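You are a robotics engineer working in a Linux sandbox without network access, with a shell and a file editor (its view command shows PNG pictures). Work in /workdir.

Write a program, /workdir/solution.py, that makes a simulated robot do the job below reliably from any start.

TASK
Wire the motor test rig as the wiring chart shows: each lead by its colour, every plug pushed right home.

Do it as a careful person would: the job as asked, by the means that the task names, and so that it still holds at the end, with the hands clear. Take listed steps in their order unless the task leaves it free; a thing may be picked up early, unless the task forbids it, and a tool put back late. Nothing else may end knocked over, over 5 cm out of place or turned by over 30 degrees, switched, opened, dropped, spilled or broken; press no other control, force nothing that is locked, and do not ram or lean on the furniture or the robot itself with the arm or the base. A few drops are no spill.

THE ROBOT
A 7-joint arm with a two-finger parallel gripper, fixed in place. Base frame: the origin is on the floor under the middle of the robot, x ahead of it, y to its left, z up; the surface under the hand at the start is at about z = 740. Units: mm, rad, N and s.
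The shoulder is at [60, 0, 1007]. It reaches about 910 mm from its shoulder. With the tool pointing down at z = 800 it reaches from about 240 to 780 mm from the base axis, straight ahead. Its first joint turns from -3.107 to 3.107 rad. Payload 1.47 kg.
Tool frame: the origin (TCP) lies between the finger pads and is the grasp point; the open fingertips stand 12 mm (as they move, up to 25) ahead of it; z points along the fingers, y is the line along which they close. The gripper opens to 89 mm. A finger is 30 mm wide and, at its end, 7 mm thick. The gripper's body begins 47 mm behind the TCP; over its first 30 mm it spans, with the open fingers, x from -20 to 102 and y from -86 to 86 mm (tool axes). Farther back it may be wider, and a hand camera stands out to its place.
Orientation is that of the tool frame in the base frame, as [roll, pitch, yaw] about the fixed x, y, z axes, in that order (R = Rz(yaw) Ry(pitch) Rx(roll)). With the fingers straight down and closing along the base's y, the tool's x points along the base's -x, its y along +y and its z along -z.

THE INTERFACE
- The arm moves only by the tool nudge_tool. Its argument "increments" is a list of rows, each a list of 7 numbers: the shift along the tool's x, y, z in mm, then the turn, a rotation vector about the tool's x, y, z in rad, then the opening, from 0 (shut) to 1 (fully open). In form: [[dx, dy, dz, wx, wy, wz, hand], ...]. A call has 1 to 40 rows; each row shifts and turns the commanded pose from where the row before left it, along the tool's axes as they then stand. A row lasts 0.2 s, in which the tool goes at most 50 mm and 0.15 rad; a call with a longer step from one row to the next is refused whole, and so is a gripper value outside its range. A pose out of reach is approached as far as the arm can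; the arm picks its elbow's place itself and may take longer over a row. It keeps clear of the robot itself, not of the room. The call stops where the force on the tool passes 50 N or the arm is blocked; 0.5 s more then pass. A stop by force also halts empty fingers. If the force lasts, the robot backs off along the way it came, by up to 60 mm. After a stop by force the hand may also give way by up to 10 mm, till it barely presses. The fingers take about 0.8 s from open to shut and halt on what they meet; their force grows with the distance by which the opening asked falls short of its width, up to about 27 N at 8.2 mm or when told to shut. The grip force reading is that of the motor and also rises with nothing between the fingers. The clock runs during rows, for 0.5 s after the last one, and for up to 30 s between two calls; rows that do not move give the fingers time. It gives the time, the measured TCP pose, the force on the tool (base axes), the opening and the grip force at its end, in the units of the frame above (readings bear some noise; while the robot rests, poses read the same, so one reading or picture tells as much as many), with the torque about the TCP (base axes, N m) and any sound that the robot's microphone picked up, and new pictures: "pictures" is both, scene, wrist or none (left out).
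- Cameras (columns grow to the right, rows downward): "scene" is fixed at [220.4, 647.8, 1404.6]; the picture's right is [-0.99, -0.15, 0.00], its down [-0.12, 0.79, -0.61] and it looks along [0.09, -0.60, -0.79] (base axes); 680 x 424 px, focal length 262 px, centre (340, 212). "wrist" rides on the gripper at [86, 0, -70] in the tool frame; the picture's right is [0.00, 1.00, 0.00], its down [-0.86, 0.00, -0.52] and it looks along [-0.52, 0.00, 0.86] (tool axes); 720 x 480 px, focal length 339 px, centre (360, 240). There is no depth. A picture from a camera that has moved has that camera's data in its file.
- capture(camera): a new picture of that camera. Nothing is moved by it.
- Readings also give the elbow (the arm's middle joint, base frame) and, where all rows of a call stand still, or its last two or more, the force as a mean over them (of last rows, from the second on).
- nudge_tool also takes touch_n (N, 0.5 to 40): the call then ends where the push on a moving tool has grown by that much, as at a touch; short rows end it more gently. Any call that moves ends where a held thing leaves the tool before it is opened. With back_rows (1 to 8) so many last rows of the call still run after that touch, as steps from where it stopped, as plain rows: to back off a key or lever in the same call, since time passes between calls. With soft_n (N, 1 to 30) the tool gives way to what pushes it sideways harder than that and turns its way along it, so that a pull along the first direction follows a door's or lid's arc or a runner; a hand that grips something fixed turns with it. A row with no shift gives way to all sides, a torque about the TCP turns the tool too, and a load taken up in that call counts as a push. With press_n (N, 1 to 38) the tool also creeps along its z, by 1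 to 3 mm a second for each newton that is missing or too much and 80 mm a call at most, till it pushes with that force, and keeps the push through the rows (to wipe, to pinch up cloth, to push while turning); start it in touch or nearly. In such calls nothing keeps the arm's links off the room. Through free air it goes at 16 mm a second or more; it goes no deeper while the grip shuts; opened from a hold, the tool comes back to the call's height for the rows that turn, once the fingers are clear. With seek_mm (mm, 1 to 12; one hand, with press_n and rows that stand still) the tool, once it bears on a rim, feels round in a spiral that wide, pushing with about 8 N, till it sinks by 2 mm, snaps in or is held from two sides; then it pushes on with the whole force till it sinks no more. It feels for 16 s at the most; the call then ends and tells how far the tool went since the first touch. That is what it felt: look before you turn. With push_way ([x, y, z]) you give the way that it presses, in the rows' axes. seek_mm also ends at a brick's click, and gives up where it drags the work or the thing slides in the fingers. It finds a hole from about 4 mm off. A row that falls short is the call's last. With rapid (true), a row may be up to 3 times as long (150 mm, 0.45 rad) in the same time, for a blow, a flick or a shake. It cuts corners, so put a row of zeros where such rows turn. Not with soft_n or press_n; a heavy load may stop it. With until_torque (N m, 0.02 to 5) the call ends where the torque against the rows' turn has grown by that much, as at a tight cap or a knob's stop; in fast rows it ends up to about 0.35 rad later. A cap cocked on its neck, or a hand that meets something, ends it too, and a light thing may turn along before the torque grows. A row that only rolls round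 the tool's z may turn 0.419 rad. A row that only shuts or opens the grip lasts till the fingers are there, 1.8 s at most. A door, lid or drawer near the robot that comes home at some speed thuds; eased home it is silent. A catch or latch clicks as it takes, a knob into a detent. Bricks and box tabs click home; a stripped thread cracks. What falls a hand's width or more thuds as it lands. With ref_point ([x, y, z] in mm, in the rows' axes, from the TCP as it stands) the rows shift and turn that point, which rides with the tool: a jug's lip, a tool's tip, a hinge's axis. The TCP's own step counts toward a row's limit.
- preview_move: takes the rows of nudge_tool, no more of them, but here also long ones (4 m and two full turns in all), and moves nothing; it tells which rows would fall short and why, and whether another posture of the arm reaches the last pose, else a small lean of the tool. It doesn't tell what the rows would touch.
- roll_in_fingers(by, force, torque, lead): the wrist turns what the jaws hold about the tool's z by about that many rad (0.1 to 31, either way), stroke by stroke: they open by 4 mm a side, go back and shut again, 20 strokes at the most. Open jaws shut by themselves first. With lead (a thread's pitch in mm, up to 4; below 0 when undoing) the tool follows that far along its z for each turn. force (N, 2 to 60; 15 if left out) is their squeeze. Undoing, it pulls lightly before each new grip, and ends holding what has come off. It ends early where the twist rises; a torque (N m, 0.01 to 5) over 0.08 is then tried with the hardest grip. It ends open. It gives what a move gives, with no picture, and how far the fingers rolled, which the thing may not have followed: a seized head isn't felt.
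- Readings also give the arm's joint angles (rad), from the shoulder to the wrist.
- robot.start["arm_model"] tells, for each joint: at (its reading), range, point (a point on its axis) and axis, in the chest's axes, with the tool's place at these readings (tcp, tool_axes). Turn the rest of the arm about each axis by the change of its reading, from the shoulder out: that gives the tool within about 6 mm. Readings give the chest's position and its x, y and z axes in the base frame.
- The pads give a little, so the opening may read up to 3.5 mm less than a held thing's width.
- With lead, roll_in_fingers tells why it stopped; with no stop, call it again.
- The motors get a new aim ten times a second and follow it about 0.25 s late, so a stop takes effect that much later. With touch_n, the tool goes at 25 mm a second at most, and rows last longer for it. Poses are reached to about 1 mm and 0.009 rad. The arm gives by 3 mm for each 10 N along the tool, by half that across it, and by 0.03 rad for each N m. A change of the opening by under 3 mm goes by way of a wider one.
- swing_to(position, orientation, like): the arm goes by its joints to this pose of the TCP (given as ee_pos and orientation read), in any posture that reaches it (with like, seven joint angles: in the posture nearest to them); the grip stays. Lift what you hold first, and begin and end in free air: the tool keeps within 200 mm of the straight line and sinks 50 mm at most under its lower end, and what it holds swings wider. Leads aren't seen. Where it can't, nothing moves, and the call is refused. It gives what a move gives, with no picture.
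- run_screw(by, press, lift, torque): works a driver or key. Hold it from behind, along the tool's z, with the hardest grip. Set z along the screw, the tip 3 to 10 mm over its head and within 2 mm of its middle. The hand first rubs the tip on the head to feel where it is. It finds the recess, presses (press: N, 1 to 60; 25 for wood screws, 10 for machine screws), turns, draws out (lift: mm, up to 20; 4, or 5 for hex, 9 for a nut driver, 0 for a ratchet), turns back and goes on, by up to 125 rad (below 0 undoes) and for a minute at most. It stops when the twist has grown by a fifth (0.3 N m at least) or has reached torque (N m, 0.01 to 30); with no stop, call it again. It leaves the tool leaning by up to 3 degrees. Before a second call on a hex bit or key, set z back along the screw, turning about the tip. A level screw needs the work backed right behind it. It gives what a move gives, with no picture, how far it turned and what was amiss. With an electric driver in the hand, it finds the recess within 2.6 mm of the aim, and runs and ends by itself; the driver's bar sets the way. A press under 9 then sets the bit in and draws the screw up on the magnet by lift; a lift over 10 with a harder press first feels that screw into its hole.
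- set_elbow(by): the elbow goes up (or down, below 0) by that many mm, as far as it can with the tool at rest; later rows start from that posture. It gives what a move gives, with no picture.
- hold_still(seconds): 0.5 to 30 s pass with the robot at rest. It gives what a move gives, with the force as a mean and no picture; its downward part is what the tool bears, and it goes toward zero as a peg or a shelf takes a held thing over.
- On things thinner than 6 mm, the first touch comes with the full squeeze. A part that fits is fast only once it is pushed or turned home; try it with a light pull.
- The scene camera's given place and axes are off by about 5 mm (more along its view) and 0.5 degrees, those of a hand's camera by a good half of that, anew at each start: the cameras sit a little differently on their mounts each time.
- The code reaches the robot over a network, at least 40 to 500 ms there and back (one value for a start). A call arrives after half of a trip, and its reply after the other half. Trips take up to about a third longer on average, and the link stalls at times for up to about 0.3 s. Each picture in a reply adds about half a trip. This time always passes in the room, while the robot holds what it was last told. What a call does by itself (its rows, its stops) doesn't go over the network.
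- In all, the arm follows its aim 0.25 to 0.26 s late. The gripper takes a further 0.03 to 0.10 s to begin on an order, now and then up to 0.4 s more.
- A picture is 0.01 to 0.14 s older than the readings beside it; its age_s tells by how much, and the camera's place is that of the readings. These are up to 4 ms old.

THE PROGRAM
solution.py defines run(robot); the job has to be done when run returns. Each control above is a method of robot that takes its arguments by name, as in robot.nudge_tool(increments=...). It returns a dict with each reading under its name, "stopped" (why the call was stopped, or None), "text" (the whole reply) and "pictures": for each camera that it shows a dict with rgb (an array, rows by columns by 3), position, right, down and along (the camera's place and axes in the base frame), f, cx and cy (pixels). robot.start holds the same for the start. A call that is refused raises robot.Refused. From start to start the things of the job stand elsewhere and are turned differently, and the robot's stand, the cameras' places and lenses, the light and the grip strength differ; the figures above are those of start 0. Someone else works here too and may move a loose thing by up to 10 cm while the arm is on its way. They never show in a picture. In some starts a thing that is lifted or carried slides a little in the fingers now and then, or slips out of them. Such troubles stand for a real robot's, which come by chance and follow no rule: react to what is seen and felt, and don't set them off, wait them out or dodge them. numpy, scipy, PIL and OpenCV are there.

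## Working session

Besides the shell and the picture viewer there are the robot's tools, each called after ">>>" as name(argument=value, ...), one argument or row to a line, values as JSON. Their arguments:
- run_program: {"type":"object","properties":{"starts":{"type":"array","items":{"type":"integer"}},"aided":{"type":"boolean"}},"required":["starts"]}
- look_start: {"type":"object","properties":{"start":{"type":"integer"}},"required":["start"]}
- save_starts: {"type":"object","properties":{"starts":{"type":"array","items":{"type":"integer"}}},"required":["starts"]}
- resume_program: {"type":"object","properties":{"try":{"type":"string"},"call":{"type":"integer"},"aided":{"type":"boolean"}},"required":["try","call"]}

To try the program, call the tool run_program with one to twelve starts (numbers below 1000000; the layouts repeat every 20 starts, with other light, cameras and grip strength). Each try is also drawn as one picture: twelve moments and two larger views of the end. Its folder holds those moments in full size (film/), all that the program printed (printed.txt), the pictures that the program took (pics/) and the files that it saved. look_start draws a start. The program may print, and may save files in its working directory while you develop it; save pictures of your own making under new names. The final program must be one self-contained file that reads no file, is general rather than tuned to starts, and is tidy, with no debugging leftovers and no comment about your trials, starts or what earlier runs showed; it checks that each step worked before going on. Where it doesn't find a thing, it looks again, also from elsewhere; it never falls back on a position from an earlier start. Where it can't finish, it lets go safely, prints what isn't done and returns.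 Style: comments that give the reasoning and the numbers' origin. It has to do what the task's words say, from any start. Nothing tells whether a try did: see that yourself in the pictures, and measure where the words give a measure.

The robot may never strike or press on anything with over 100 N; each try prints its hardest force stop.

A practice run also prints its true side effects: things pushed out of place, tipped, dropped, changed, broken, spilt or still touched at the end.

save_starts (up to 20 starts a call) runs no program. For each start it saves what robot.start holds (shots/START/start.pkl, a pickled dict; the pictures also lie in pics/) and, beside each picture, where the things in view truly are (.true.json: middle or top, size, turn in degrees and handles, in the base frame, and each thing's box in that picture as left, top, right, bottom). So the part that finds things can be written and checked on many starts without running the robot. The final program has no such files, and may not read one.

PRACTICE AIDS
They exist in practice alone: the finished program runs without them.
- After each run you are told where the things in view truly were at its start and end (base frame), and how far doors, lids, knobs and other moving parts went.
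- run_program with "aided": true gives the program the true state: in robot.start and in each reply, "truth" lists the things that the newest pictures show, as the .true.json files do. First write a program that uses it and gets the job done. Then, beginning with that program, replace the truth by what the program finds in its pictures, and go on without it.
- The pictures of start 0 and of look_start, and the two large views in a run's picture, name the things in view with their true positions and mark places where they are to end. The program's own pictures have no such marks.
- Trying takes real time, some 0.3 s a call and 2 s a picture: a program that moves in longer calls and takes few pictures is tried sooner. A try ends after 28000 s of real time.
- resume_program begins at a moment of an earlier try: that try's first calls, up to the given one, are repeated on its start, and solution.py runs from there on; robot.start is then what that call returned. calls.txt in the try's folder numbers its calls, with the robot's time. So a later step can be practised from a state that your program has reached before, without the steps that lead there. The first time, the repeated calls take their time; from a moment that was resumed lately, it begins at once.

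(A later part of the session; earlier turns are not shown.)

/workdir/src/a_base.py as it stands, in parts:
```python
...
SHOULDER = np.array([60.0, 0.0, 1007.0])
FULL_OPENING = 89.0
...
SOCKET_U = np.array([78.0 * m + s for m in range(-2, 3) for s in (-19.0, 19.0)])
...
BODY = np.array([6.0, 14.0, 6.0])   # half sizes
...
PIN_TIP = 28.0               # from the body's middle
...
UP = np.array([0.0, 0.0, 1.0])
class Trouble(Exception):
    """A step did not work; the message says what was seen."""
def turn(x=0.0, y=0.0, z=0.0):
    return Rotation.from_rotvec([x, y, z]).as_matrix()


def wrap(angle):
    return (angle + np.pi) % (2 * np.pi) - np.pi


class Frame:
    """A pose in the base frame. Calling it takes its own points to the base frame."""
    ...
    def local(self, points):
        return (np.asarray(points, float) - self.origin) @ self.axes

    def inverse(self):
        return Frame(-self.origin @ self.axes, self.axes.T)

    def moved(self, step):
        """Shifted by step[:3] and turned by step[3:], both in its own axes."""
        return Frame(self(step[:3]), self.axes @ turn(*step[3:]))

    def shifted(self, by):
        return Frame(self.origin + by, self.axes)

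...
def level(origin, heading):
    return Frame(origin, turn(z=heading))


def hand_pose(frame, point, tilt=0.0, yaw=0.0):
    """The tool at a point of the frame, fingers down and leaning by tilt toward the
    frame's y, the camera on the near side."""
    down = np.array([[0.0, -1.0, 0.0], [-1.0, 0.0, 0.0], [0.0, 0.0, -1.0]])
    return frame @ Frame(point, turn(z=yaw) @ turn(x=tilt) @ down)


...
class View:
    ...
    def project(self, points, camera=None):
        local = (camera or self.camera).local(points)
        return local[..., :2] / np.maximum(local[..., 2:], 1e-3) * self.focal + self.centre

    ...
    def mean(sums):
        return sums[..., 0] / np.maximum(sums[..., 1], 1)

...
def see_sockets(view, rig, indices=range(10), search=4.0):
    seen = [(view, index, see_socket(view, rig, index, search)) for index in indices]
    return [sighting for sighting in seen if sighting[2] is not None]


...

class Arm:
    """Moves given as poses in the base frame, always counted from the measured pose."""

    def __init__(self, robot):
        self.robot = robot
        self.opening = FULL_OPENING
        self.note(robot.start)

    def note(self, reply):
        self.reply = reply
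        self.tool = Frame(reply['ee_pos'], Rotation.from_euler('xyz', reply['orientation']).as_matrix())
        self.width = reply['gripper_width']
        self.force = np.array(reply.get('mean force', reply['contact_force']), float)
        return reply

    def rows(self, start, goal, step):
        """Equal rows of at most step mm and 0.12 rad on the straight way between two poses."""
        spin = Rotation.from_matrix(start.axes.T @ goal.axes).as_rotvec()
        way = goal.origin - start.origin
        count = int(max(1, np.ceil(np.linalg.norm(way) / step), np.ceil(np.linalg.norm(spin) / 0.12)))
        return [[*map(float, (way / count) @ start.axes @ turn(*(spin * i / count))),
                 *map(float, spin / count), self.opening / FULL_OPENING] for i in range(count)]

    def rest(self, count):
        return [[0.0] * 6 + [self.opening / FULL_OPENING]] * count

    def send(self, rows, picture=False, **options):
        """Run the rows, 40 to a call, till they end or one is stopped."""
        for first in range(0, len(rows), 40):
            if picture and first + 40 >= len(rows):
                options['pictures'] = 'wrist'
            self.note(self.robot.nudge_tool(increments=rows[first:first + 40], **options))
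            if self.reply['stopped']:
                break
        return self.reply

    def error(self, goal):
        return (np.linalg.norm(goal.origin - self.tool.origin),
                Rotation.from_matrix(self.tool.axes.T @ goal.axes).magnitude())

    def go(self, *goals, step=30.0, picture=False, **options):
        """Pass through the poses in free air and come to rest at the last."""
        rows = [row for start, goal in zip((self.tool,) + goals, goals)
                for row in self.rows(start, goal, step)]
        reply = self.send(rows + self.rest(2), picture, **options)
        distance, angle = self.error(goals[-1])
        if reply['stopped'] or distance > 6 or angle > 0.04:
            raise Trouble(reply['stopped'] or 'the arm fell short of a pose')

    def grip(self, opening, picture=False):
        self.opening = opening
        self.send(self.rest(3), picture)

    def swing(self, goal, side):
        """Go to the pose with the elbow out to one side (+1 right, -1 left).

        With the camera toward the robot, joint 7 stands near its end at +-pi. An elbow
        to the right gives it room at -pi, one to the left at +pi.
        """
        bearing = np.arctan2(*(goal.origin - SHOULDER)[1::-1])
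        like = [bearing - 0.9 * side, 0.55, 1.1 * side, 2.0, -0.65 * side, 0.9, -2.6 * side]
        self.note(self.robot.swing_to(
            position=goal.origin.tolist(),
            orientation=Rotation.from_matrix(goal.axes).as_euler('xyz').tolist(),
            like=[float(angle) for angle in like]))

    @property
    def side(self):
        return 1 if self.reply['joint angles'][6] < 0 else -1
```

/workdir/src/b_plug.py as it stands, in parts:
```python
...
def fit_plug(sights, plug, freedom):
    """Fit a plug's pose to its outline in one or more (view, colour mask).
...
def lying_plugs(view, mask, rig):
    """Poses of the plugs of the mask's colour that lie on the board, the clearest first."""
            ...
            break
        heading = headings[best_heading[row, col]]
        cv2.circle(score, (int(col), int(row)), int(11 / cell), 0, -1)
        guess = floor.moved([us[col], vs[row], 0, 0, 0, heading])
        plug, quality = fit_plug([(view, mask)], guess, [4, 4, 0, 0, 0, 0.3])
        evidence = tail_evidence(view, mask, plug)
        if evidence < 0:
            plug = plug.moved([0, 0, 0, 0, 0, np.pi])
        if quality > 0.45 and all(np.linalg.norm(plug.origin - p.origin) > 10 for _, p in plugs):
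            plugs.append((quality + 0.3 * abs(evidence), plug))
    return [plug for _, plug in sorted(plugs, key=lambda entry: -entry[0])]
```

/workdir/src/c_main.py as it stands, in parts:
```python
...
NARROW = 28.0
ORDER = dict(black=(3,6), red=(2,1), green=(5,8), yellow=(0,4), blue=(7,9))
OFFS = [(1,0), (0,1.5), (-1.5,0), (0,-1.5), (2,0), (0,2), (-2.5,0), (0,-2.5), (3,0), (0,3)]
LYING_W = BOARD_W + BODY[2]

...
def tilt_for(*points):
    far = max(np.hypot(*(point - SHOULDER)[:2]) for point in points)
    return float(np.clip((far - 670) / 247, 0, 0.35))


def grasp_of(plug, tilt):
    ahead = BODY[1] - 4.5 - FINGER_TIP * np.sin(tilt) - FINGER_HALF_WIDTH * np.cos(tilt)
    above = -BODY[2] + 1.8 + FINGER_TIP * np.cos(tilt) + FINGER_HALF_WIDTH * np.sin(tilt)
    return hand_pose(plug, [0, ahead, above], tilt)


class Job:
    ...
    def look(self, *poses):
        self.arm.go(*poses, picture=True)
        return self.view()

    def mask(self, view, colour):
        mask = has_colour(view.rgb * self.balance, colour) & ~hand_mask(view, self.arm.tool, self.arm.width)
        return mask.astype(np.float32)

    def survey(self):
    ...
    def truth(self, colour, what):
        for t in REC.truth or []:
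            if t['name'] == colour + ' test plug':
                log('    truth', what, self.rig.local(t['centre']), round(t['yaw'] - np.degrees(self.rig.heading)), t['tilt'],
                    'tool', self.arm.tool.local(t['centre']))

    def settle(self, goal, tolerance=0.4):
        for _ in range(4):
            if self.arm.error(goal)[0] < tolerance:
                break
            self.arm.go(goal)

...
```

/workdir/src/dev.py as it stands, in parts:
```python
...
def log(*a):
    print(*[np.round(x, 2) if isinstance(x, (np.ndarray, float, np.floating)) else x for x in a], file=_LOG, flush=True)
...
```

```bash
cd /workdir && python3 - <<'E'
s=open('src/a_base.py').read()
i=s.index("class Arm:")
s=s[:i]+'''class Arm:
    """Moves given as poses in the base frame. tool is the measured pose, aim the commanded one."""

    def __init__(self, robot):
        self.robot = robot
        self.opening = FULL_OPENING
        self.heard = ''
        self.note(robot.start)
        self.aim = self.tool

    def note(self, reply):
        self.reply = reply
        self.tool = Frame(reply['ee_pos'], Rotation.from_euler('xyz', reply['orientation']).as_matrix())
        self.width = reply['gripper_width']
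        self.force = np.array(reply.get('mean force', reply['contact_force']), float)
        self.heard += str(reply.get('heard', ''))

    @property
    def side(self):
        return 1 if self.reply['joint angles'][6] < 0 else -1

    def rows(self, goals, step, turn_step=0.12):
        """Rows of at most step mm that lead from the aim straight through the poses."""
        rows = []
        for start, goal in zip([self.aim, *goals], goals):
            way, spin = np.split(start.step_to(goal), 2)
            count = int(max(1, np.ceil(np.linalg.norm(way) / step), np.ceil(np.linalg.norm(spin) / turn_step)))
            rows += [[*(way / count @ turn(*(spin * i / count))), *(spin / count)] for i in range(count)]
        return rows

    def increments(self, rows):
        return [[*map(float, row), self.opening / FULL_OPENING] for row in rows]

    def send(self, rows, picture=False, **options):
        """Run the rows and two of rest, 40 to a call. Returns why they ended early, or None."""
        rows = rows + [np.zeros(6)] * 2
        for first in range(0, len(rows), 40):
            batch = rows[first:first + 40]
            if picture and first + 40 >= len(rows):
                options['pictures'] = 'wrist'
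            self.note(self.robot.nudge_tool(increments=self.increments(batch), **options))
            if self.reply['stopped'] or 'out of reach' in self.reply['text']:
                self.aim = self.tool
                return self.reply['stopped'] or 'a pose was out of reach'
            for row in batch:
                self.aim = self.aim.moved(row)
        return None

    def go(self, *goals, step=30.0, picture=False, **options):
        """Pass through the poses in free air and come to rest at the last."""
        ended = self.send(self.rows(goals, step), picture, **options)
        if ended:
            raise Trouble(ended)
        # In free air a gap between aim and tool is half chance (about 0.5 mm) and half an
        # error in the aim's book-keeping since the last stop. A wide gap is all error.
        gap = self.aim.step_to(self.tool)
        self.aim = self.aim.moved(gap * (1.0 if np.linalg.norm(gap[:3]) > 2 else 0.4))
        if np.linalg.norm(gap[:3]) > 10 or np.linalg.norm(gap[3:]) > 0.06:
            raise Trouble('the arm fell short of a pose')

    def grip(self, opening, picture=False):
        self.opening = opening
        return self.send([np.zeros(6)], picture)

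    def reaches(self, *goals):
        """Whether the arm can pass through the poses as it stands, with 0.1 rad of roll to spare."""
        goals = [goal.moved([0, 0, 0, 0, 0, -0.1 * self.side]) for goal in goals]
        reply = self.robot.preview_move(increments=self.increments(self.rows(goals, 150.0, 0.5)[:40]))
        return 'fall short' not in reply['text']

    def swing(self, goal, side):
        """Go to the pose with the elbow out to one side (+1 right, -1 left, 0 up).

        With the camera toward the robot, joint 7 stands near its end at +-pi. An elbow
        to the right gives it room at -pi, one to the left at +pi.
        """
        bearing = np.arctan2(*(goal.origin - SHOULDER)[1::-1])
        for out in (side, 0.6 * side, 0.2 * side):
            like = [bearing - 0.9 * out, 0.55, 1.1 * out, 2.0, -0.65 * out, 0.9, -2.6 * side]
            try:
                self.note(self.robot.swing_to(
                    position=goal.origin.tolist(),
                    orientation=Rotation.from_matrix(goal.axes).as_euler('xyz').tolist(),
                    like=[float(angle) for angle in like]))
            except self.robot.Refused:
                continue
            self.aim = self.tool if self.reply['stopped'] else goal
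            return
        raise Trouble('the arm found no way to another posture')

    def change_side(self, place):
        """By way of the upright elbow, which keeps the tool near its place all along."""
        other = -self.side
        self.swing(place.moved([0, 0, 0, 0, 0, np.pi]), 0)
        self.swing(place, other)
'''
s=s.replace('''    def shifted(self, by):''','''    def step_to(self, goal):
        """The step that moved() needs to get there."""
        spin = Rotation.from_matrix(self.axes.T @ goal.axes).as_rotvec()
        return np.concatenate([self.local(goal.origin), spin])

    def shifted(self, by):''')
open('src/a_base.py','w').write(s)

s=open('src/c_main.py').read()
i=s.index("    def settle(")
s=s[:i]+'''    def get_ready(self, *poses):
        arm = self.arm
        if not arm.reaches(*poses):
            u = np.clip(self.rig.local(arm.tool.origin)[0], -150, 150)
            place = hand_pose(self.rig, [u, -140, 200], yaw=-0.3 * arm.side)
            arm.go(place)
            arm.change_side(hand_pose(self.rig, [u, -140, 200], yaw=0.3 * arm.side))
            if not arm.reaches(*poses):
                raise Trouble('out of reach')

    def wire(self, colour, near_u):
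        arm, rig = self.arm, self.rig
        over = hand_pose(rig, [near_u, -100, 130])
        self.get_ready(over)
        view = self.look(over)
        wide = (view, self.mask(view, colour))
        plugs = lying_plugs(*wide, rig)
        sockets = [s for s in self.chart[colour] if s not in self.filled]
        plugs = [p for p in plugs if rig.local(p.origin)[1] < -45][:len(sockets)]
        log('plugs', colour, [(np.round(rig.local(p.origin), 1), round(np.degrees(wrap(p.heading - rig.heading)))) for p in plugs])
        self.truth(colour, 'wide')
        if not plugs:
            raise Trouble('no plug')
        middle = np.mean([rig.local(p.origin)[0] for p in plugs])

        def cost(pair):
            u = rig.local(pair[0].origin)[0]
            way = SOCKET_U[pair[1]] - u
            return abs(way) + 1000 * (way * np.sign(middle - u) > 10)

        plug, socket = min([(p, s) for p in plugs for s in sockets], key=cost)
        u = SOCKET_U[socket]
        tilt = tilt_for(plug.origin, rig([u, -20, 0]))
        grasp = grasp_of(plug, tilt)
        inserted = grasp_of(rig.moved([u, -BODY[1], 0, 0, 0, 0]), tilt)
        self.get_ready(grasp.shifted(55 * UP), grasp, grasp.shifted(70 * UP), inserted.shifted(35 * UP), inserted)
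        view = self.look(grasp.shifted(55 * UP))
        close = (view, self.mask(view, colour))
        plug, quality2 = fit_plug([close], plug, [3, 3, 0, 0, 0, 0.2])
        log('close', rig.local(plug.origin), np.degrees(wrap(plug.heading - rig.heading)), quality2)
        self.truth(colour, 'close')
        if quality2 < 0.6:
            raise Trouble('not there')
        grasp = grasp_of(plug, tilt)
        ended = arm.send(arm.rows([grasp.shifted(12 * UP)], 5) + [[*(-UP * 2 @ grasp.axes), 0, 0, 0]] * 6, touch_n=6)
        log('grasp err', grasp.local(arm.tool.origin))
        if ended or np.linalg.norm(arm.force) > 3:
            raise Trouble('touch')
        arm.grip(0, picture=True)
        held = arm.tool.inverse() @ plug
        held = Frame(held.origin * [1, 0, 1], hand_pose(level([0, 0, 0], 0), [0, 0, 0], tilt).axes.T)
        log('held', held.origin, 'centre', held([0, 2, 0]))
        self.truth(colour, 'closed')
        to_tool = held.inverse()

        def at(u, tip_v, w):
            return rig.moved([u, tip_v - PIN_TIP, w, 0, 0, 0]) @ to_tool

        def tip():
            return rig.local((arm.tool @ held)([0, PIN_TIP, 0])) - [u, 0, 0]

        if not 10.5 < arm.width < 13.5:
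            raise Trouble('width')
        arm.go(arm.aim.shifted(70 * UP), at(u, -35, 34), at(u, -12, 0), step=5, picture=True, touch_n=8)
        self.truth(colour, 'before')
        view = self.view()
        seen = see_sockets(view, rig, [i for i in range(10) if i not in self.filled], 3)
        log('sockets', [(i, np.round(px - view.project(rig([SOCKET_U[i], 0, 0])), 1)) for _, i, px in seen])
        arm.heard = ''
        for attempt in range(2):
            arm.go(at(u, -4, 0), step=5)
            log('aim', tip())
            arm.send(arm.rows([at(u, 6, 0)], 1.0), touch_n=9)
            log('in', tip(), arm.force @ rig.axes)
            if tip()[1] > 2:
                break
        else:
            arm.go(at(u, -40, 0), picture=True)
            self.truth(colour, 'rim')
            arm.go(arm.aim.shifted(-33 * UP), step=4, touch_n=5)
            raise Trouble('rim')
        line = tip()
        depth = 16.0
        for _ in range(8):
            arm.send(arm.rows([at(u + line[0], depth, line[2])], 1.0), touch_n=12)
            push = -arm.force @ rig.axes[:, 1]
            log('home', tip(), arm.force @ rig.axes, arm.heard)
            if arm.heard and push > 10.5 and len(self.filled) < 9:
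                break
            depth += 0.8
        arm.grip(24, picture=True)
        self.truth(colour, 'home')
        self.filled.add(socket)
        arm.go(at(u, 11, 8), at(u, 8, 60), step=15)
        arm.opening = NARROW

    def run(self):
        self.survey()
        lead_u = dict(yellow=-270, red=-135, black=0, green=135, blue=270)
        for colour in ('black', 'red', 'yellow', 'green', 'blue'):
            for attempt in range(5):
                if set(self.chart[colour]) <= self.filled:
                    break
                try:
                    self.wire(colour, lead_u[colour])
                except Trouble as trouble:
                    print(colour, round(self.arm.reply['time']), str(trouble)[:50])
                    log('TROUBLE', trouble)
                    self.arm.grip(NARROW, picture=True)
                    self.arm.go(self.arm.aim.shifted(UP * max(0, 80 - self.rig.local(self.arm.aim.origin)[2])))
        self.look(hand_pose(self.rig, [0, -130, 160], 0.2))
        print('filled', len(self.filled))


def run(robot):
    Job(robot).run()
'''
s=s.replace("ORDER = dict(black=(3,6), red=(2,1), green=(5,8), yellow=(0,4), blue=(7,9))\n","").replace("OFFS = [(1,0), (0,1.5), (-1.5,0), (0,-1.5), (2,0), (0,2), (-2.5,0), (0,-2.5), (3,0), (0,3)]\n","")
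open('src/c_main.py','w').write(s)
s=open('src/b_plug.py').read()
s=s.replace("all(np.linalg.norm(plug.origin - p.origin) > 10 for _, p in plugs):","True:")
s=s.replace("""    return [plug for _, plug in sorted(plugs, key=lambda entry: -entry[0])]""","""    distinct = []
    for _, plug in sorted(plugs, key=lambda entry: -entry[0]):
        if not any(np.all(np.abs(other.local(plug.origin))[:2] < [9, 27]) for other in distinct):
            distinct.append(plug)
    return distinct""").replace("quality > 0.45 and True:","quality > 0.45:")
open('src/b_plug.py','w').write(s)
E
cat src/a_base.py src/b_plug.py src/c_main.py src/dev.py > solution.py
```

```text
(no output)
```

>>> run_program(
  starts=[1,2,3],
  aided=true,
)

```text
start 1: the program ran to its end; ended at 424 s after 173 calls; force stops 0; side effects: none; picture: runs/011_start1/film.png
truly, at the start (base frame, mm): red test lead middle [135.0, 434.0, 755.0]; red test plug middle [179.0, 525.0, 758.0], turned -45.0 degrees; red test plug middle [225.0, 480.0, 758.0], turned -45.0 degrees; yellow test lead middle [38.0, 528.0, 755.0]; yellow test plug middle [83.0, 620.0, 758.0], turned -45.0 degrees; yellow test plug middle [129.0, 575.0, 758.0], turned -45.0 degrees; green test lead middle [327.0, 244.0, 755.0]; green test plug middle [372.0, 336.0, 758.0], turned -45.0 degrees; green test plug middle [418.0, 291.0, 758.0], turned -45.0 degrees; blue test lead middle [424.0, 150.0, 755.0]; blue test plug middle [468.0, 241.0, 758.0], turned -45.0 degrees; blue test plug middle [514.0, 196.0, 758.0], turned -45.0 degrees; black test lead middle [231.0, 339.0, 755.0]; black test plug middle [276.0, 430.0, 758.0], turned -45.0 degrees; black test plug middle [321.0, 385.0, 758.0], turned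 -45.0 degrees
truly, at the end (base frame, mm): red test lead middle [193.0, 467.0, 773.0]; red test plug middle [243.0, 547.0, 794.0], turned -45.0 degrees; red test plug middle [272.0, 519.0, 794.0], turned -44.0 degrees; yellow test lead middle [215.0, 460.0, 787.0]; yellow test plug middle [327.0, 465.0, 794.0], turned -45.0 degrees; yellow test plug middle [216.0, 574.0, 794.0], turned -44.0 degrees; green test lead middle [331.0, 330.0, 774.0]; green test plug middle [355.0, 438.0, 794.0], turned -44.0 degrees; green test plug middle [439.0, 355.0, 794.0], turned -45.0 degrees; blue test lead middle [377.0, 303.0, 778.0]; blue test plug middle [466.0, 329.0, 794.0], turned -45.0 degrees; blue test plug middle [410.0, 383.0, 794.0], turned -45.0 degrees; black test lead middle [276.0, 385.0, 773.0]; black test plug middle [299.0, 493.0, 794.0], turned -44.0 degrees; black test plug middle [383.0, 410.0, 794.0], turned -45.0 degrees; motor test rig middle [297.0, 406.0, 801.0], turned -45.0 degrees
filled 10

start 2: the program ran to its end; ended at 424 s after 161 calls; force stops 0; side effects: none; picture: runs/011_start2/film.png
truly, at the start (base frame, mm): red test lead middle [291.0, 496.0, 755.0]; red test plug middle [337.0, 587.0, 758.0], turned -45.0 degrees; red test plug middle [382.0, 542.0, 758.0], turned -45.0 degrees; yellow test lead middle [195.0, 591.0, 755.0]; yellow test plug middle [241.0, 682.0, 758.0], turned -45.0 degrees; yellow test plug middle [286.0, 637.0, 758.0], turned -45.0 degrees; green test lead middle [482.0, 305.0, 755.0]; green test plug middle [527.0, 396.0, 758.0], turned -45.0 degrees; green test plug middle [573.0, 351.0, 758.0], turned -45.0 degrees; blue test lead middle [578.0, 209.0, 755.0]; blue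 test plug middle [623.0, 301.0, 758.0], turned -45.0 degrees; blue test plug middle [668.0, 255.0, 758.0], turned -45.0 degrees; black test lead middle [386.0, 400.0, 755.0]; black test plug middle [432.0, 491.0, 758.0], turned -45.0 degrees; black test plug middle [477.0, 446.0, 758.0], turned -45.0 degrees; motor test rig middle [453.0, 467.0, 801.0], turned -45.0 degrees
truly, at the end (base frame, mm): red test lead middle [349.0, 528.0, 773.0]; red test plug middle [401.0, 608.0, 794.0], turned -45.0 degrees; red test plug middle [429.0, 580.0, 794.0], turned -45.0 degrees; yellow test lead middle [372.0, 522.0, 787.0]; yellow test plug middle [484.0, 525.0, 794.0], turned -45.0 degrees; yellow test plug middle [374.0, 635.0, 794.0], turned -45.0 degrees; green test lead middle [487.0, 391.0, 774.0]; green test plug middle [511.0, 498.0, 794.0], turned -45.0 degrees; green test plug middle [594.0, 415.0, 794.0], turned -45.0 degrees; blue test lead middle [531.0, 364.0, 777.0]; blue test plug middle [621.0, 388.0, 794.0], turned -45.0 degrees; blue test plug middle [566.0, 443.0, 794.0], turned -45.0 degrees; black test lead middle [432.0, 446.0, 773.0]; black test plug middle [456.0, 553.0, 794.0], turned -45.0 degrees; black test plug middle [539.0, 470.0, 794.0], turned -45.0 degrees; motor test rig middle [453.0, 467.0, 801.0], turned -45.0 degrees
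truly, parts that move: light switch rocker turns from -7 (shut) to 7 (open) degrees: 7 at the start, 7 to 7 on the way, 7 at the end
filled 10

start 3: the program ran to its end; ended at 438 s after 177 calls; force stops 0; side effects: none; picture: runs/011_start3/film.png
truly, at the start (base frame, mm): red test lead middle [250.0, 307.0, 755.0]; red test plug middle [296.0, 398.0, 758.0], turned -45.0 degrees; red test plug middle [341.0, 353.0, 758.0], turned -45.0 degrees; yellow test lead middle [155.0, 403.0, 755.0]; yellow test plug middle [201.0, 494.0, 758.0], turned -45.0 degrees; yellow test plug middle [246.0, 448.0, 758.0], turned -45.0 degrees; green test lead middle [441.0, 116.0, 755.0]; green test plug middle [487.0, 207.0, 758.0], turned -45.0 degrees; green test plug middle [532.0, 161.0, 758.0], turned -45.0 degrees; blue test lead middle [537.0, 20.0, 755.0]; blue test plug middle [582.0, 111.0, 758.0], turned -45.0 degrees; blue test plug middle [627.0, 66.0, 758.0], turned -45.0 degrees; black test lead middle [345.0, 211.0, 755.0]; black test plug middle [391.0, 302.0, 758.0], turned -45.0 degrees; black test plug middle [437.0, 257.0, 758.0], turned -45.0 degrees; motor test rig middle [412.0, 278.0, 801.0], turned -45.0 degrees
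truly, at the end (base frame, mm): red test lead middle [309.0, 340.0, 773.0]; red test plug middle [360.0, 419.0, 794.0], turned -45.0 degrees; red test plug middle [389.0, 391.0, 794.0], turned -45.0 degrees; yellow test lead middle [331.0, 333.0, 787.0]; yellow test plug middle [444.0, 336.0, 794.0], turned -45.0 degrees; yellow test plug middle [334.0, 446.0, 794.0], turned -45.0 degrees; green test lead middle [446.0, 203.0, 773.0]; green test plug middle [470.0, 309.0, 794.0], turned -45.0 degrees; green test plug middle [554.0, 225.0, 794.0], turned -45.0 degrees; blue test lead middle [495.0, 167.0, 782.0]; blue test plug middle [580.0, 198.0, 794.0], turned -45.0 degrees; blue test plug middle [525.0, 254.0, 794.0], turned -45.0 degrees; black test lead middle [391.0, 257.0, 773.0]; black test plug middle [415.0, 364.0, 794.0], turned -45.0 degrees; black test plug middle [499.0, 281.0, 794.0], turned -45.0 degrees; motor test rig middle [412.0, 278.0, 801.0], turned -45.0 degrees
filled 10
```

```bash
cd /workdir; cp solution.py v2_dev.py; grep -E "^(aim|in |home)" runs/011_start2/log.txt | cut -c1-100 | head -32;  grep -E "^home" runs/011_start2/log.txt | tail -8; grep -E "^home" runs/011_start1/log.txt | tail -8; grep -c swing runs/011_start*/log.txt; grep -E "swing|EXC" runs/011_start1/log.txt; tail -1 runs/011_start1/log.txt
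```

```text
aim [ 0.35 -3.97 -0.26]
in [-0.39  5.23 -0.36] [ 0.73 -2.91 -0.64]
home [-0.15 13.44 -0.16] [ 0.99 -9.17  2.19] snap
home [-0.12 13.54 -0.23] [  1.1  -11.46   3.49] snap
aim [-0.52 -5.08 -0.19]
in [-0.33  3.87 -0.06] [ 0.29 -3.77  0.77]
home [-0.12 12.41  0.01] [ 0.71 -7.99  2.16] snap
home [-0.12 12.97  0.01] [ 0.75 -8.11  1.92] snap
home [-0.45 13.18  0.11] [ 1.14 -8.82  2.1 ] snap
home [-0.53 13.19  0.1 ] [  1.62 -12.58   3.55] snap
aim [ 0.5  -4.64 -0.65]
in [-0.09  4.52 -0.18] [ 0.26 -3.22  1.53]
home [-0.52 12.92 -0.42] [ 2.12 -8.05  2.53] snap
home [-0.54 12.95 -0.39] [ 1.3  -7.23  1.47] snap
home [-0.54 13.94 -0.19] [  1.43 -10.24   2.64] snap
home [-0.47 13.98 -0.12] [  1.97 -12.61   3.61] snap
aim [ 0.08 -4.27 -0.1 ]
in [-0.28  5.35  0.1 ] [-0.56 -1.9   1.12]
home [-0.44 13.22  0.22] [-0.01 -8.03  2.23] snap
home [-0.51 13.44  0.22] [ 0.81 -9.64  3.45] snap
home [-0.39 13.46  0.15] [  1.82 -13.68   4.95] snap
aim [-0.33 -3.35 -0.18]
in [-0.09  5.37 -0.13] [-0.03 -2.64 -1.36]
home [-0.15 13.41 -0.28] [ 1.42 -7.85  0.9 ] snap
home [-0.24 13.39 -0.21] [ 1.2  -8.6   0.95] snap
home [-0.26 13.41 -0.29] [  2.15 -11.16   1.24] snap
aim [-0.22 -5.18 -0.38]
in [-0.1   3.85 -0.12] [-0.03 -2.98  0.88]
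home [-0.18 11.58 -0.31] [ 0.44 -8.07  2.04] 
home [-0.18 12.99 -0.41] [ 0.57 -8.1   2.18] snap
home [-0.25 13.06 -0.41] [ 0.5  -7.34  2.08] snap
home [-0.15 13.51 -0.38] [  1.08 -11.03   3.44] snap
home [-0.2  12.08 -0.5 ] [-1.49  2.62 -0.7 ] 
home [-0.21 12.3  -0.5 ] [-1.01 -8.34  2.45] 
home [-0.14 13.32 -0.56] [-0.53 -9.65  3.14] snap
home [-0.28 14.31 -0.56] [ -0.53 -10.22   2.82] snap
home [-0.35 14.38 -0.56] [ -0.39 -10.24   3.15] snap
home [-0.31 14.36 -0.59] [ -0.16 -12.61   3.81] snap
home [-0.39 14.49 -0.62] [ -0.08 -16.61   4.64] snap
home [-0.39 14.49 -0.62] [ -0.34 -16.04   5.  ] snap
home [ 0.53 13.79 -0.27] [ 1.54 -7.98  4.68] snap
home [ 0.53 14.28 -0.27] [ 2.07 -8.52  5.33] snap
home [ 0.49 14.3  -0.34] [  1.   -10.87   6.01] snap
home [ 0.54 14.33 -0.4 ] [  2.21 -13.3    6.92] snap
home [ 0.46 14.35 -0.37] [  2.92 -15.68   7.83] snap
home [ 0.46 14.35 -0.37] [  2.98 -16.18   7.87] snap
home [ 0.49 14.27 -0.27] [  3.3  -19.33   8.89] snap
home [ 0.46 14.27 -0.27] [  2.94 -18.48   7.1 ] snap
runs/011_start1/log.txt:1
runs/011_start2/log.txt:1
runs/011_start3/log.txt:6
# 1 swing t 6.7 0 [257.6, 364.8, 1084.0] F [0.7, -0.4, -0.1] w 88.9 q [-0.67  0.59  2.1   1.9  -0.5   1.56 -2.39]   
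real 504.03 cpu 42.28
```

>>> run_program(
  starts=[4,5,6,7,8,10,11,12],
  aided=true,
)

```text
start 4: the program ran to its end; ended at 29 s after 8 calls; force stops 0; side effects: none; picture: runs/012_start4/film.png
truly, at the start (base frame, mm): red test lead middle [252.0, 461.0, 755.0]; red test plug middle [298.0, 552.0, 758.0], turned -46.0 degrees; red test plug middle [343.0, 506.0, 758.0], turned -46.0 degrees; yellow test lead middle [157.0, 558.0, 755.0]; yellow test plug middle [204.0, 648.0, 758.0], turned -46.0 degrees; yellow test plug middle [249.0, 602.0, 758.0], turned -46.0 degrees; green test lead middle [441.0, 268.0, 755.0]; green test plug middle [487.0, 359.0, 758.0], turned -46.0 degrees; green test plug middle [532.0, 313.0, 758.0], turned -46.0 degrees; blue test lead middle [536.0, 172.0, 755.0]; blue test plug middle [582.0, 263.0, 758.0], turned -46.0 degrees; blue test plug middle [627.0, 217.0, 758.0], turned -46.0 degrees; black test lead middle [346.0, 365.0, 755.0]; black test plug middle [393.0, 455.0, 758.0], turned -46.0 degrees; black test plug middle [438.0, 410.0, 758.0], turned -46.0 degrees; motor test rig middle [413.0, 431.0, 801.0], turned -46.0 degrees
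truly, at the end (base frame, mm): red test lead middle [252.0, 461.0, 755.0]; red test plug middle [298.0, 552.0, 758.0], turned -46.0 degrees; red test plug middle [343.0, 506.0, 758.0], turned -46.0 degrees; yellow test lead middle [157.0, 558.0, 755.0]; yellow test plug middle [204.0, 648.0, 758.0], turned -46.0 degrees; yellow test plug middle [249.0, 602.0, 758.0], turned -46.0 degrees; green test lead middle [441.0, 268.0, 755.0]; green test plug middle [487.0, 359.0, 758.0], turned -46.0 degrees; green test plug middle [532.0, 313.0, 758.0], turned -46.0 degrees; blue test lead middle [536.0, 172.0, 755.0]; blue test plug middle [582.0, 263.0, 758.0], turned -46.0 degrees; blue test plug middle [627.0, 217.0, 758.0], turned -46.0 degrees; black test lead middle [346.0, 365.0, 755.0]; black test plug middle [393.0, 455.0, 758.0], turned -46.0 degrees; black test plug middle [438.0, 410.0, 758.0], turned -46.0 degrees; motor test rig middle [413.0, 431.0, 801.0], turned -46.0 degrees
CRASH =6)
                             ~~~~~~~~~^^^^^^^^^^^^^^^^^^^^^^^^^^^^^^^^^^
  File "solution.py", line 606, in look
    self.arm.go(*poses, picture=True)
    ~~~~~~~~~~~^^^^^^^^^^^^^^^^^^^^^^
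  File "solution.py", line 328, in go
    raise Trouble(ended)
<run_path>.Trouble: a pose was out of reach

start 5: the program ran to its end; ended at 429 s after 165 calls; force stops 0; side effects: none; picture: runs/012_start5/film.png
truly, at the start (base frame, mm): red test lead middle [255.0, 452.0, 755.0]; red test plug middle [302.0, 542.0, 758.0], turned -46.0 degrees; red test plug middle [347.0, 496.0, 758.0], turned -46.0 degrees; yellow test lead middle [161.0, 549.0, 755.0]; yellow test plug middle [208.0, 639.0, 758.0], turned -46.0 degrees; yellow test plug middle [252.0, 593.0, 758.0], turned -46.0 degrees; green test lead middle [444.0, 258.0, 755.0]; green test plug middle [491.0, 349.0, 758.0], turned -46.0 degrees; green test plug middle [535.0, 303.0, 758.0], turned -46.0 degrees; blue test lead middle [538.0, 162.0, 755.0]; blue test plug middle [585.0, 252.0, 758.0], turned -46.0 degrees; blue test plug middle [629.0, 206.0, 758.0], turned -46.0 degrees; black test lead middle [349.0, 355.0, 755.0]; black test plug middle [396.0, 446.0, 758.0], turned -46.0 degrees; black test plug middle [441.0, 400.0, 758.0], turned -46.0 degrees
truly, at the end (base frame, mm): red test lead middle [314.0, 484.0, 773.0]; red test plug middle [366.0, 563.0, 794.0], turned -46.0 degrees; red test plug middle [394.0, 534.0, 794.0], turned -46.0 degrees; yellow test lead middle [337.0, 477.0, 787.0]; yellow test plug middle [449.0, 479.0, 794.0], turned -46.0 degrees; yellow test plug middle [340.0, 590.0, 794.0], turned -45.0 degrees; green test lead middle [450.0, 344.0, 775.0]; green test plug middle [475.0, 451.0, 794.0], turned -46.0 degrees; green test plug middle [558.0, 367.0, 794.0], turned -46.0 degrees; blue test lead middle [495.0, 316.0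, 778.0]; blue test plug middle [584.0, 340.0, 794.0], turned -46.0 degrees; blue test plug middle [530.0, 396.0, 794.0], turned -46.0 degrees; black test lead middle [396.0, 400.0, 773.0]; black test plug middle [421.0, 507.0, 794.0], turned -46.0 degrees; black test plug middle [503.0, 423.0, 794.0], turned -46.0 degrees; motor test rig middle [417.0, 421.0, 801.0], turned -46.0 degrees
filled 10

start 6: the program ran to its end; ended at 394 s after 160 calls; force stops 0; side effects: none; picture: runs/012_start6/film.png
truly, at the start (base frame, mm): red test lead middle [295.0, 343.0, 755.0]; red test plug middle [342.0, 434.0, 758.0], turned -45.0 degrees; red test plug middle [387.0, 389.0, 758.0], turned -45.0 degrees; yellow test lead middle [200.0, 440.0, 755.0]; yellow test plug middle [247.0, 530.0, 758.0], turned -45.0 degrees; yellow test plug middle [292.0, 485.0, 758.0], turned -45.0 degrees; green test lead middle [485.0, 152.0, 755.0]; green test plug middle [531.0, 242.0, 758.0], turned -45.0 degrees; green test plug middle [576.0, 197.0, 758.0], turned -45.0 degrees; blue test lead middle [581.0, 56.0, 755.0]; blue test plug middle [626.0, 146.0, 758.0], turned -45.0 degrees; blue test plug middle [671.0, 101.0, 758.0], turned -45.0 degrees; black test lead middle [390.0, 248.0, 755.0]; black test plug middle [436.0, 338.0, 758.0], turned -45.0 degrees; black test plug middle [482.0, 293.0, 758.0], turned -45.0 degrees; motor test rig middle [457.0, 314.0, 801.0], turned -45.0 degrees
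truly, at the end (base frame, mm): red test lead middle [354.0, 375.0, 773.0]; red test plug middle [406.0, 455.0, 794.0], turned -45.0 degrees; red test plug middle [434.0, 427.0, 794.0], turned -45.0 degrees; yellow test lead middle [376.0, 369.0, 787.0]; yellow test plug middle [489.0, 372.0, 794.0], turned -46.0 degrees; yellow test plug middle [379.0, 483.0, 794.0], turned -45.0 degrees; green test lead middle [489.0, 238.0, 773.0]; green test plug middle [515.0, 345.0, 794.0], turned -45.0 degrees; green test plug middle [597.0, 260.0, 794.0], turned -46.0 degrees; blue test lead middle [540.0, 202.0, 782.0]; blue test plug middle [625.0, 234.0, 794.0], turned -45.0 degrees; blue test plug middle [570.0, 289.0, 794.0], turned -45.0 degrees; black test lead middle [436.0, 293.0, 773.0]; black test plug middle [461.0, 400.0, 794.0], turned -45.0 degrees; black test plug middle [544.0, 316.0, 794.0], turned -45.0 degrees; motor test rig middle [457.0, 314.0, 801.0], turned -45.0 degrees
filled 10

start 7: the program ran to its end; ended at 438 s after 164 calls; force stops 0; side effects: none; picture: runs/012_start7/film.png
truly, at the start (base frame, mm): red test lead middle [329.0, 448.0, 755.0]; red test plug middle [374.0, 539.0, 758.0], turned -44.0 degrees; red test plug middle [420.0, 495.0, 758.0], turned -44.0 degrees; yellow test lead middle [233.0, 542.0, 755.0]; yellow test plug middle [277.0, 634.0, 758.0], turned -44.0 degrees; yellow test plug middle [323.0, 589.0, 758.0], turned -44.0 degrees; green test lead middle [522.0, 259.0, 755.0]; green test plug middle [567.0, 351.0, 758.0], turned -44.0 degrees; green test plug middle [613.0, 306.0, 758.0], turned -44.0 degrees; blue test lead middle [620.0, 165.0, 755.0]; blue test plug middle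 [664.0, 257.0, 758.0], turned -44.0 degrees; blue test plug middle [710.0, 212.0, 758.0], turned -44.0 degrees; black test lead middle [426.0, 354.0, 755.0]; black test plug middle [470.0, 445.0, 758.0], turned -44.0 degrees; black test plug middle [516.0, 401.0, 758.0], turned -44.0 degrees; motor test rig middle [491.0, 421.0, 801.0], turned -44.0 degrees
truly, at the end (base frame, mm): red test lead middle [388.0, 481.0, 773.0]; red test plug middle [438.0, 562.0, 794.0], turned -44.0 degrees; red test plug middle [466.0, 534.0, 794.0], turned -44.0 degrees; yellow test lead middle [410.0, 475.0, 787.0]; yellow test plug middle [522.0, 480.0, 794.0], turned -45.0 degrees; yellow test plug middle [411.0, 588.0, 794.0], turned -44.0 degrees; green test lead middle [526.0, 345.0, 775.0]; green test plug middle [549.0, 453.0, 794.0], turned -44.0 degrees; green test plug middle [634.0, 371.0, 794.0], turned -44.0 degrees; blue test lead middle [573.0, 316.0, 778.0]; blue test plug middle [661.0, 344.0, 794.0], turned -44.0 degrees; blue test plug middle [605.0, 398.0, 794.0], turned -44.0 degrees; black test lead middle [471.0, 400.0, 773.0]; black test plug middle [494.0, 507.0, 794.0], turned -44.0 degrees; black test plug middle [578.0, 425.0, 794.0], turned -44.0 degrees; motor test rig middle [492.0, 421.0, 801.0], turned -44.0 degrees
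filled 10

start 8: the program ran to its end; ended at 412 s after 165 calls; force stops 0; side effects: none; picture: runs/012_start8/film.png
truly, at the start (base frame, mm): red test lead middle [281.0, 496.0, 755.0]; red test plug middle [327.0, 587.0, 758.0], turned -45.0 degrees; red test plug middle [372.0, 541.0, 758.0], turned -45.0 degrees; yellow test lead middle [186.0, 592.0, 755.0]; yellow test plug middle [232.0, 683.0, 758.0], turned -45.0 degrees; yellow test plug middle [278.0, 637.0, 758.0], turned -45.0 degrees; green test lead middle [471.0, 304.0, 755.0]; green test plug middle [517.0, 395.0, 758.0], turned -45.0 degrees; green test plug middle [562.0, 349.0, 758.0], turned -45.0 degrees; blue test lead middle [566.0, 208.0, 755.0]; blue test plug middle [612.0, 299.0, 758.0], turned -45.0 degrees; blue test plug middle [657.0, 253.0, 758.0], turned -45.0 degrees; black test lead middle [376.0, 400.0, 755.0]; black test plug middle [422.0, 491.0, 758.0], turned -45.0 degrees; black test plug middle [467.0, 445.0, 758.0], turned -45.0 degrees
truly, at the end (base frame, mm): red test lead middle [340.0, 528.0, 773.0]; red test plug middle [392.0, 608.0, 794.0], turned -45.0 degrees; red test plug middle [420.0, 580.0, 794.0], turned -45.0 degrees; yellow test lead middle [362.0, 522.0, 787.0]; yellow test plug middle [474.0, 524.0, 794.0], turned -46.0 degrees; yellow test plug middle [365.0, 635.0, 794.0], turned -45.0 degrees; green test lead middle [476.0, 391.0, 773.0]; green test plug middle [501.0, 497.0, 794.0], turned -45.0 degrees; green test plug middle [584.0, 413.0, 794.0], turned -45.0 degrees; blue test lead middle [531.0, 351.0, 781.0]; blue test plug middle [611.0, 386.0, 794.0], turned -46.0 degrees; blue test plug middle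 [556.0, 442.0, 794.0], turned -45.0 degrees; black test lead middle [422.0, 446.0, 773.0]; black test plug middle [446.0, 553.0, 794.0], turned -45.0 degrees; black test plug middle [529.0, 469.0, 794.0], turned -45.0 degrees; motor test rig middle [443.0, 466.0, 801.0], turned -45.0 degrees
filled 10

start 10: the program ran to its end; ended at 404 s after 172 calls; force stops 0; side effects: none; picture: runs/012_start10/film.png
truly, at the start (base frame, mm): red test lead middle [352.0, 160.0, 755.0]; red test plug middle [449.0, 193.0, 758.0], turned -90.0 degrees; red test plug middle [449.0, 129.0, 758.0], turned -90.0 degrees; yellow test lead middle [352.0, 296.0, 755.0]; yellow test plug middle [448.0, 328.0, 758.0], turned -90.0 degrees; yellow test plug middle [449.0, 264.0, 758.0], turned -90.0 degrees; green test lead middle [353.0, -109.0, 755.0]; green test plug middle [450.0, -77.0, 758.0], turned -90.0 degrees; green test plug middle [450.0, -141.0, 758.0], turned -90.0 degrees; blue test lead middle [354.0, -245.0, 755.0]; blue test plug middle [451.0, -212.0, 758.0], turned -90.0 degrees; blue test plug middle [451.0, -276.0, 758.0], turned -90.0 degrees; black test lead middle [353.0, 26.0, 755.0]; black test plug middle [450.0, 58.0, 758.0], turned -90.0 degrees; black test plug middle [450.0, -6.0, 758.0], turned -90.0 degrees
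truly, at the end (base frame, mm): red test lead middle [417.0, 143.0, 773.0]; red test plug middle [510.0, 163.0, 794.0], turned -90.0 degrees; red test plug middle [510.0, 123.0, 794.0], turned -90.0 degrees; yellow test lead middle [427.0, 120.0, 785.0]; yellow test plug middle [510.0, 45.0, 794.0], turned -90.0 degrees; yellow test plug middle [506.0, 201.0, 794.0], turned -89.0 degrees; green test lead middle [418.0, -50.0, 774.0]; green test plug middle [510.0, 7.0, 794.0], turned -90.0 degrees; green test plug middle [511.0, -111.0, 794.0], turned -90.0 degrees; blue test lead middle [429.0, -121.0, 780.0]; blue test plug middle [511.0, -149.0, 794.0], turned -90.0 degrees; blue test plug middle [511.0, -71.0, 794.0], turned -90.0 degrees; black test lead middle [418.0, 26.0, 773.0]; black test plug middle [510.0, 85.0, 794.0], turned -90.0 degrees; black test plug middle [511.0, -33.0, 794.0], turned -90.0 degrees; motor test rig middle [447.0, 26.0, 801.0], turned -90.0 degrees
filled 10

start 11: the program ran to its end; ended at 449 s after 167 calls; force stops 0; side effects: none; picture: runs/012_start11/film.png
truly, at the start (base frame, mm): red test lead middle [256.0, 460.0, 755.0]; red test plug middle [301.0, 552.0, 758.0], turned -45.0 degrees; red test plug middle [346.0, 506.0, 758.0], turned -45.0 degrees; yellow test lead middle [160.0, 556.0, 755.0]; yellow test plug middle [206.0, 647.0, 758.0], turned -45.0 degrees; yellow test plug middle [251.0, 602.0, 758.0], turned -45.0 degrees; green test lead middle [446.0, 270.0, 755.0]; green test plug middle [492.0, 361.0, 758.0], turned -45.0 degrees; green test plug middle [537.0, 315.0, 758.0], turned -45.0 degrees; blue test lead middle [542.0, 174.0, 755.0]; blue test plug middle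 [588.0, 265.0, 758.0], turned -45.0 degrees; blue test plug middle [633.0, 220.0, 758.0], turned -45.0 degrees; black test lead middle [351.0, 365.0, 755.0]; black test plug middle [397.0, 456.0, 758.0], turned -45.0 degrees; black test plug middle [442.0, 411.0, 758.0], turned -45.0 degrees
truly, at the end (base frame, mm): red test lead middle [314.0, 493.0, 773.0]; red test plug middle [365.0, 573.0, 794.0], turned -45.0 degrees; red test plug middle [394.0, 545.0, 794.0], turned -45.0 degrees; yellow test lead middle [336.0, 487.0, 787.0]; yellow test plug middle [449.0, 490.0, 794.0], turned -45.0 degrees; yellow test plug middle [338.0, 600.0, 794.0], turned -45.0 degrees; green test lead middle [451.0, 355.0, 775.0]; green test plug middle [476.0, 463.0, 794.0], turned -45.0 degrees; green test plug middle [559.0, 379.0, 794.0], turned -45.0 degrees; blue test lead middle [497.0, 328.0, 778.0]; blue test plug middle [586.0, 353.0, 794.0], turned -45.0 degrees; blue test plug middle [531.0, 408.0, 794.0], turned -45.0 degrees; black test lead middle [397.0, 411.0, 773.0]; black test plug middle [420.0, 518.0, 794.0], turned -45.0 degrees; black test plug middle [504.0, 435.0, 794.0], turned -45.0 degrees; motor test rig middle [418.0, 432.0, 801.0], turned -45.0 degrees
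filled 10

start 12: the program ran to its end; ended at 487 s after 172 calls; force stops 0; side effects: none; picture: runs/012_start12/film.png
truly, at the start (base frame, mm): red test lead middle [190.0, 370.0, 755.0]; red test plug middle [235.0, 461.0, 758.0], turned -45.0 degrees; red test plug middle [280.0, 416.0, 758.0], turned -45.0 degrees; yellow test lead middle [94.0, 465.0, 755.0]; yellow test plug middle [139.0, 556.0, 758.0], turned -45.0 degrees; yellow test plug middle [184.0, 511.0, 758.0], turned -45.0 degrees; green test lead middle [382.0, 180.0, 755.0]; green test plug middle [427.0, 271.0, 758.0], turned -45.0 degrees; green test plug middle [472.0, 226.0, 758.0], turned -45.0 degrees; blue test lead middle [478.0, 85.0, 755.0]; blue test plug middle [523.0, 176.0, 758.0], turned -45.0 degrees; blue test plug middle [568.0, 131.0, 758.0], turned -45.0 degrees; black test lead middle [286.0, 275.0, 755.0]; black test plug middle [331.0, 366.0, 758.0], turned -45.0 degrees; black test plug middle [376.0, 321.0, 758.0], turned -45.0 degrees; motor test rig middle [352.0, 342.0, 801.0], turned -45.0 degrees
truly, at the end (base frame, mm): red test lead middle [248.0, 403.0, 773.0]; red test plug middle [299.0, 483.0, 794.0], turned -45.0 degrees; red test plug middle [327.0, 455.0, 794.0], turned -45.0 degrees; yellow test lead middle [270.0, 397.0, 787.0]; yellow test plug middle [383.0, 400.0, 794.0], turned -45.0 degrees; yellow test plug middle [272.0, 510.0, 794.0], turned -44.0 degrees; green test lead middle [386.0, 265.0, 774.0]; green test plug middle [408.0, 372.0, 794.0], turned -45.0 degrees; green test plug middle [494.0, 291.0, 794.0], turned -45.0 degrees; blue test lead middle [432.0, 238.0, 778.0]; blue test plug middle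 [521.0, 264.0, 794.0], turned -45.0 degrees; blue test plug middle [465.0, 319.0, 794.0], turned -45.0 degrees; black test lead middle [331.0, 321.0, 773.0]; black test plug middle [354.0, 429.0, 794.0], turned -45.0 degrees; black test plug middle [438.0, 345.0, 794.0], turned -45.0 degrees; motor test rig middle [352.0, 342.0, 801.0], turned -45.0 degrees
truly, parts that move: light switch rocker turns from -7 (shut) to 7 (open) degrees: 7 at the start, 7 to 7 on the way, 7 at the end
filled 10
```

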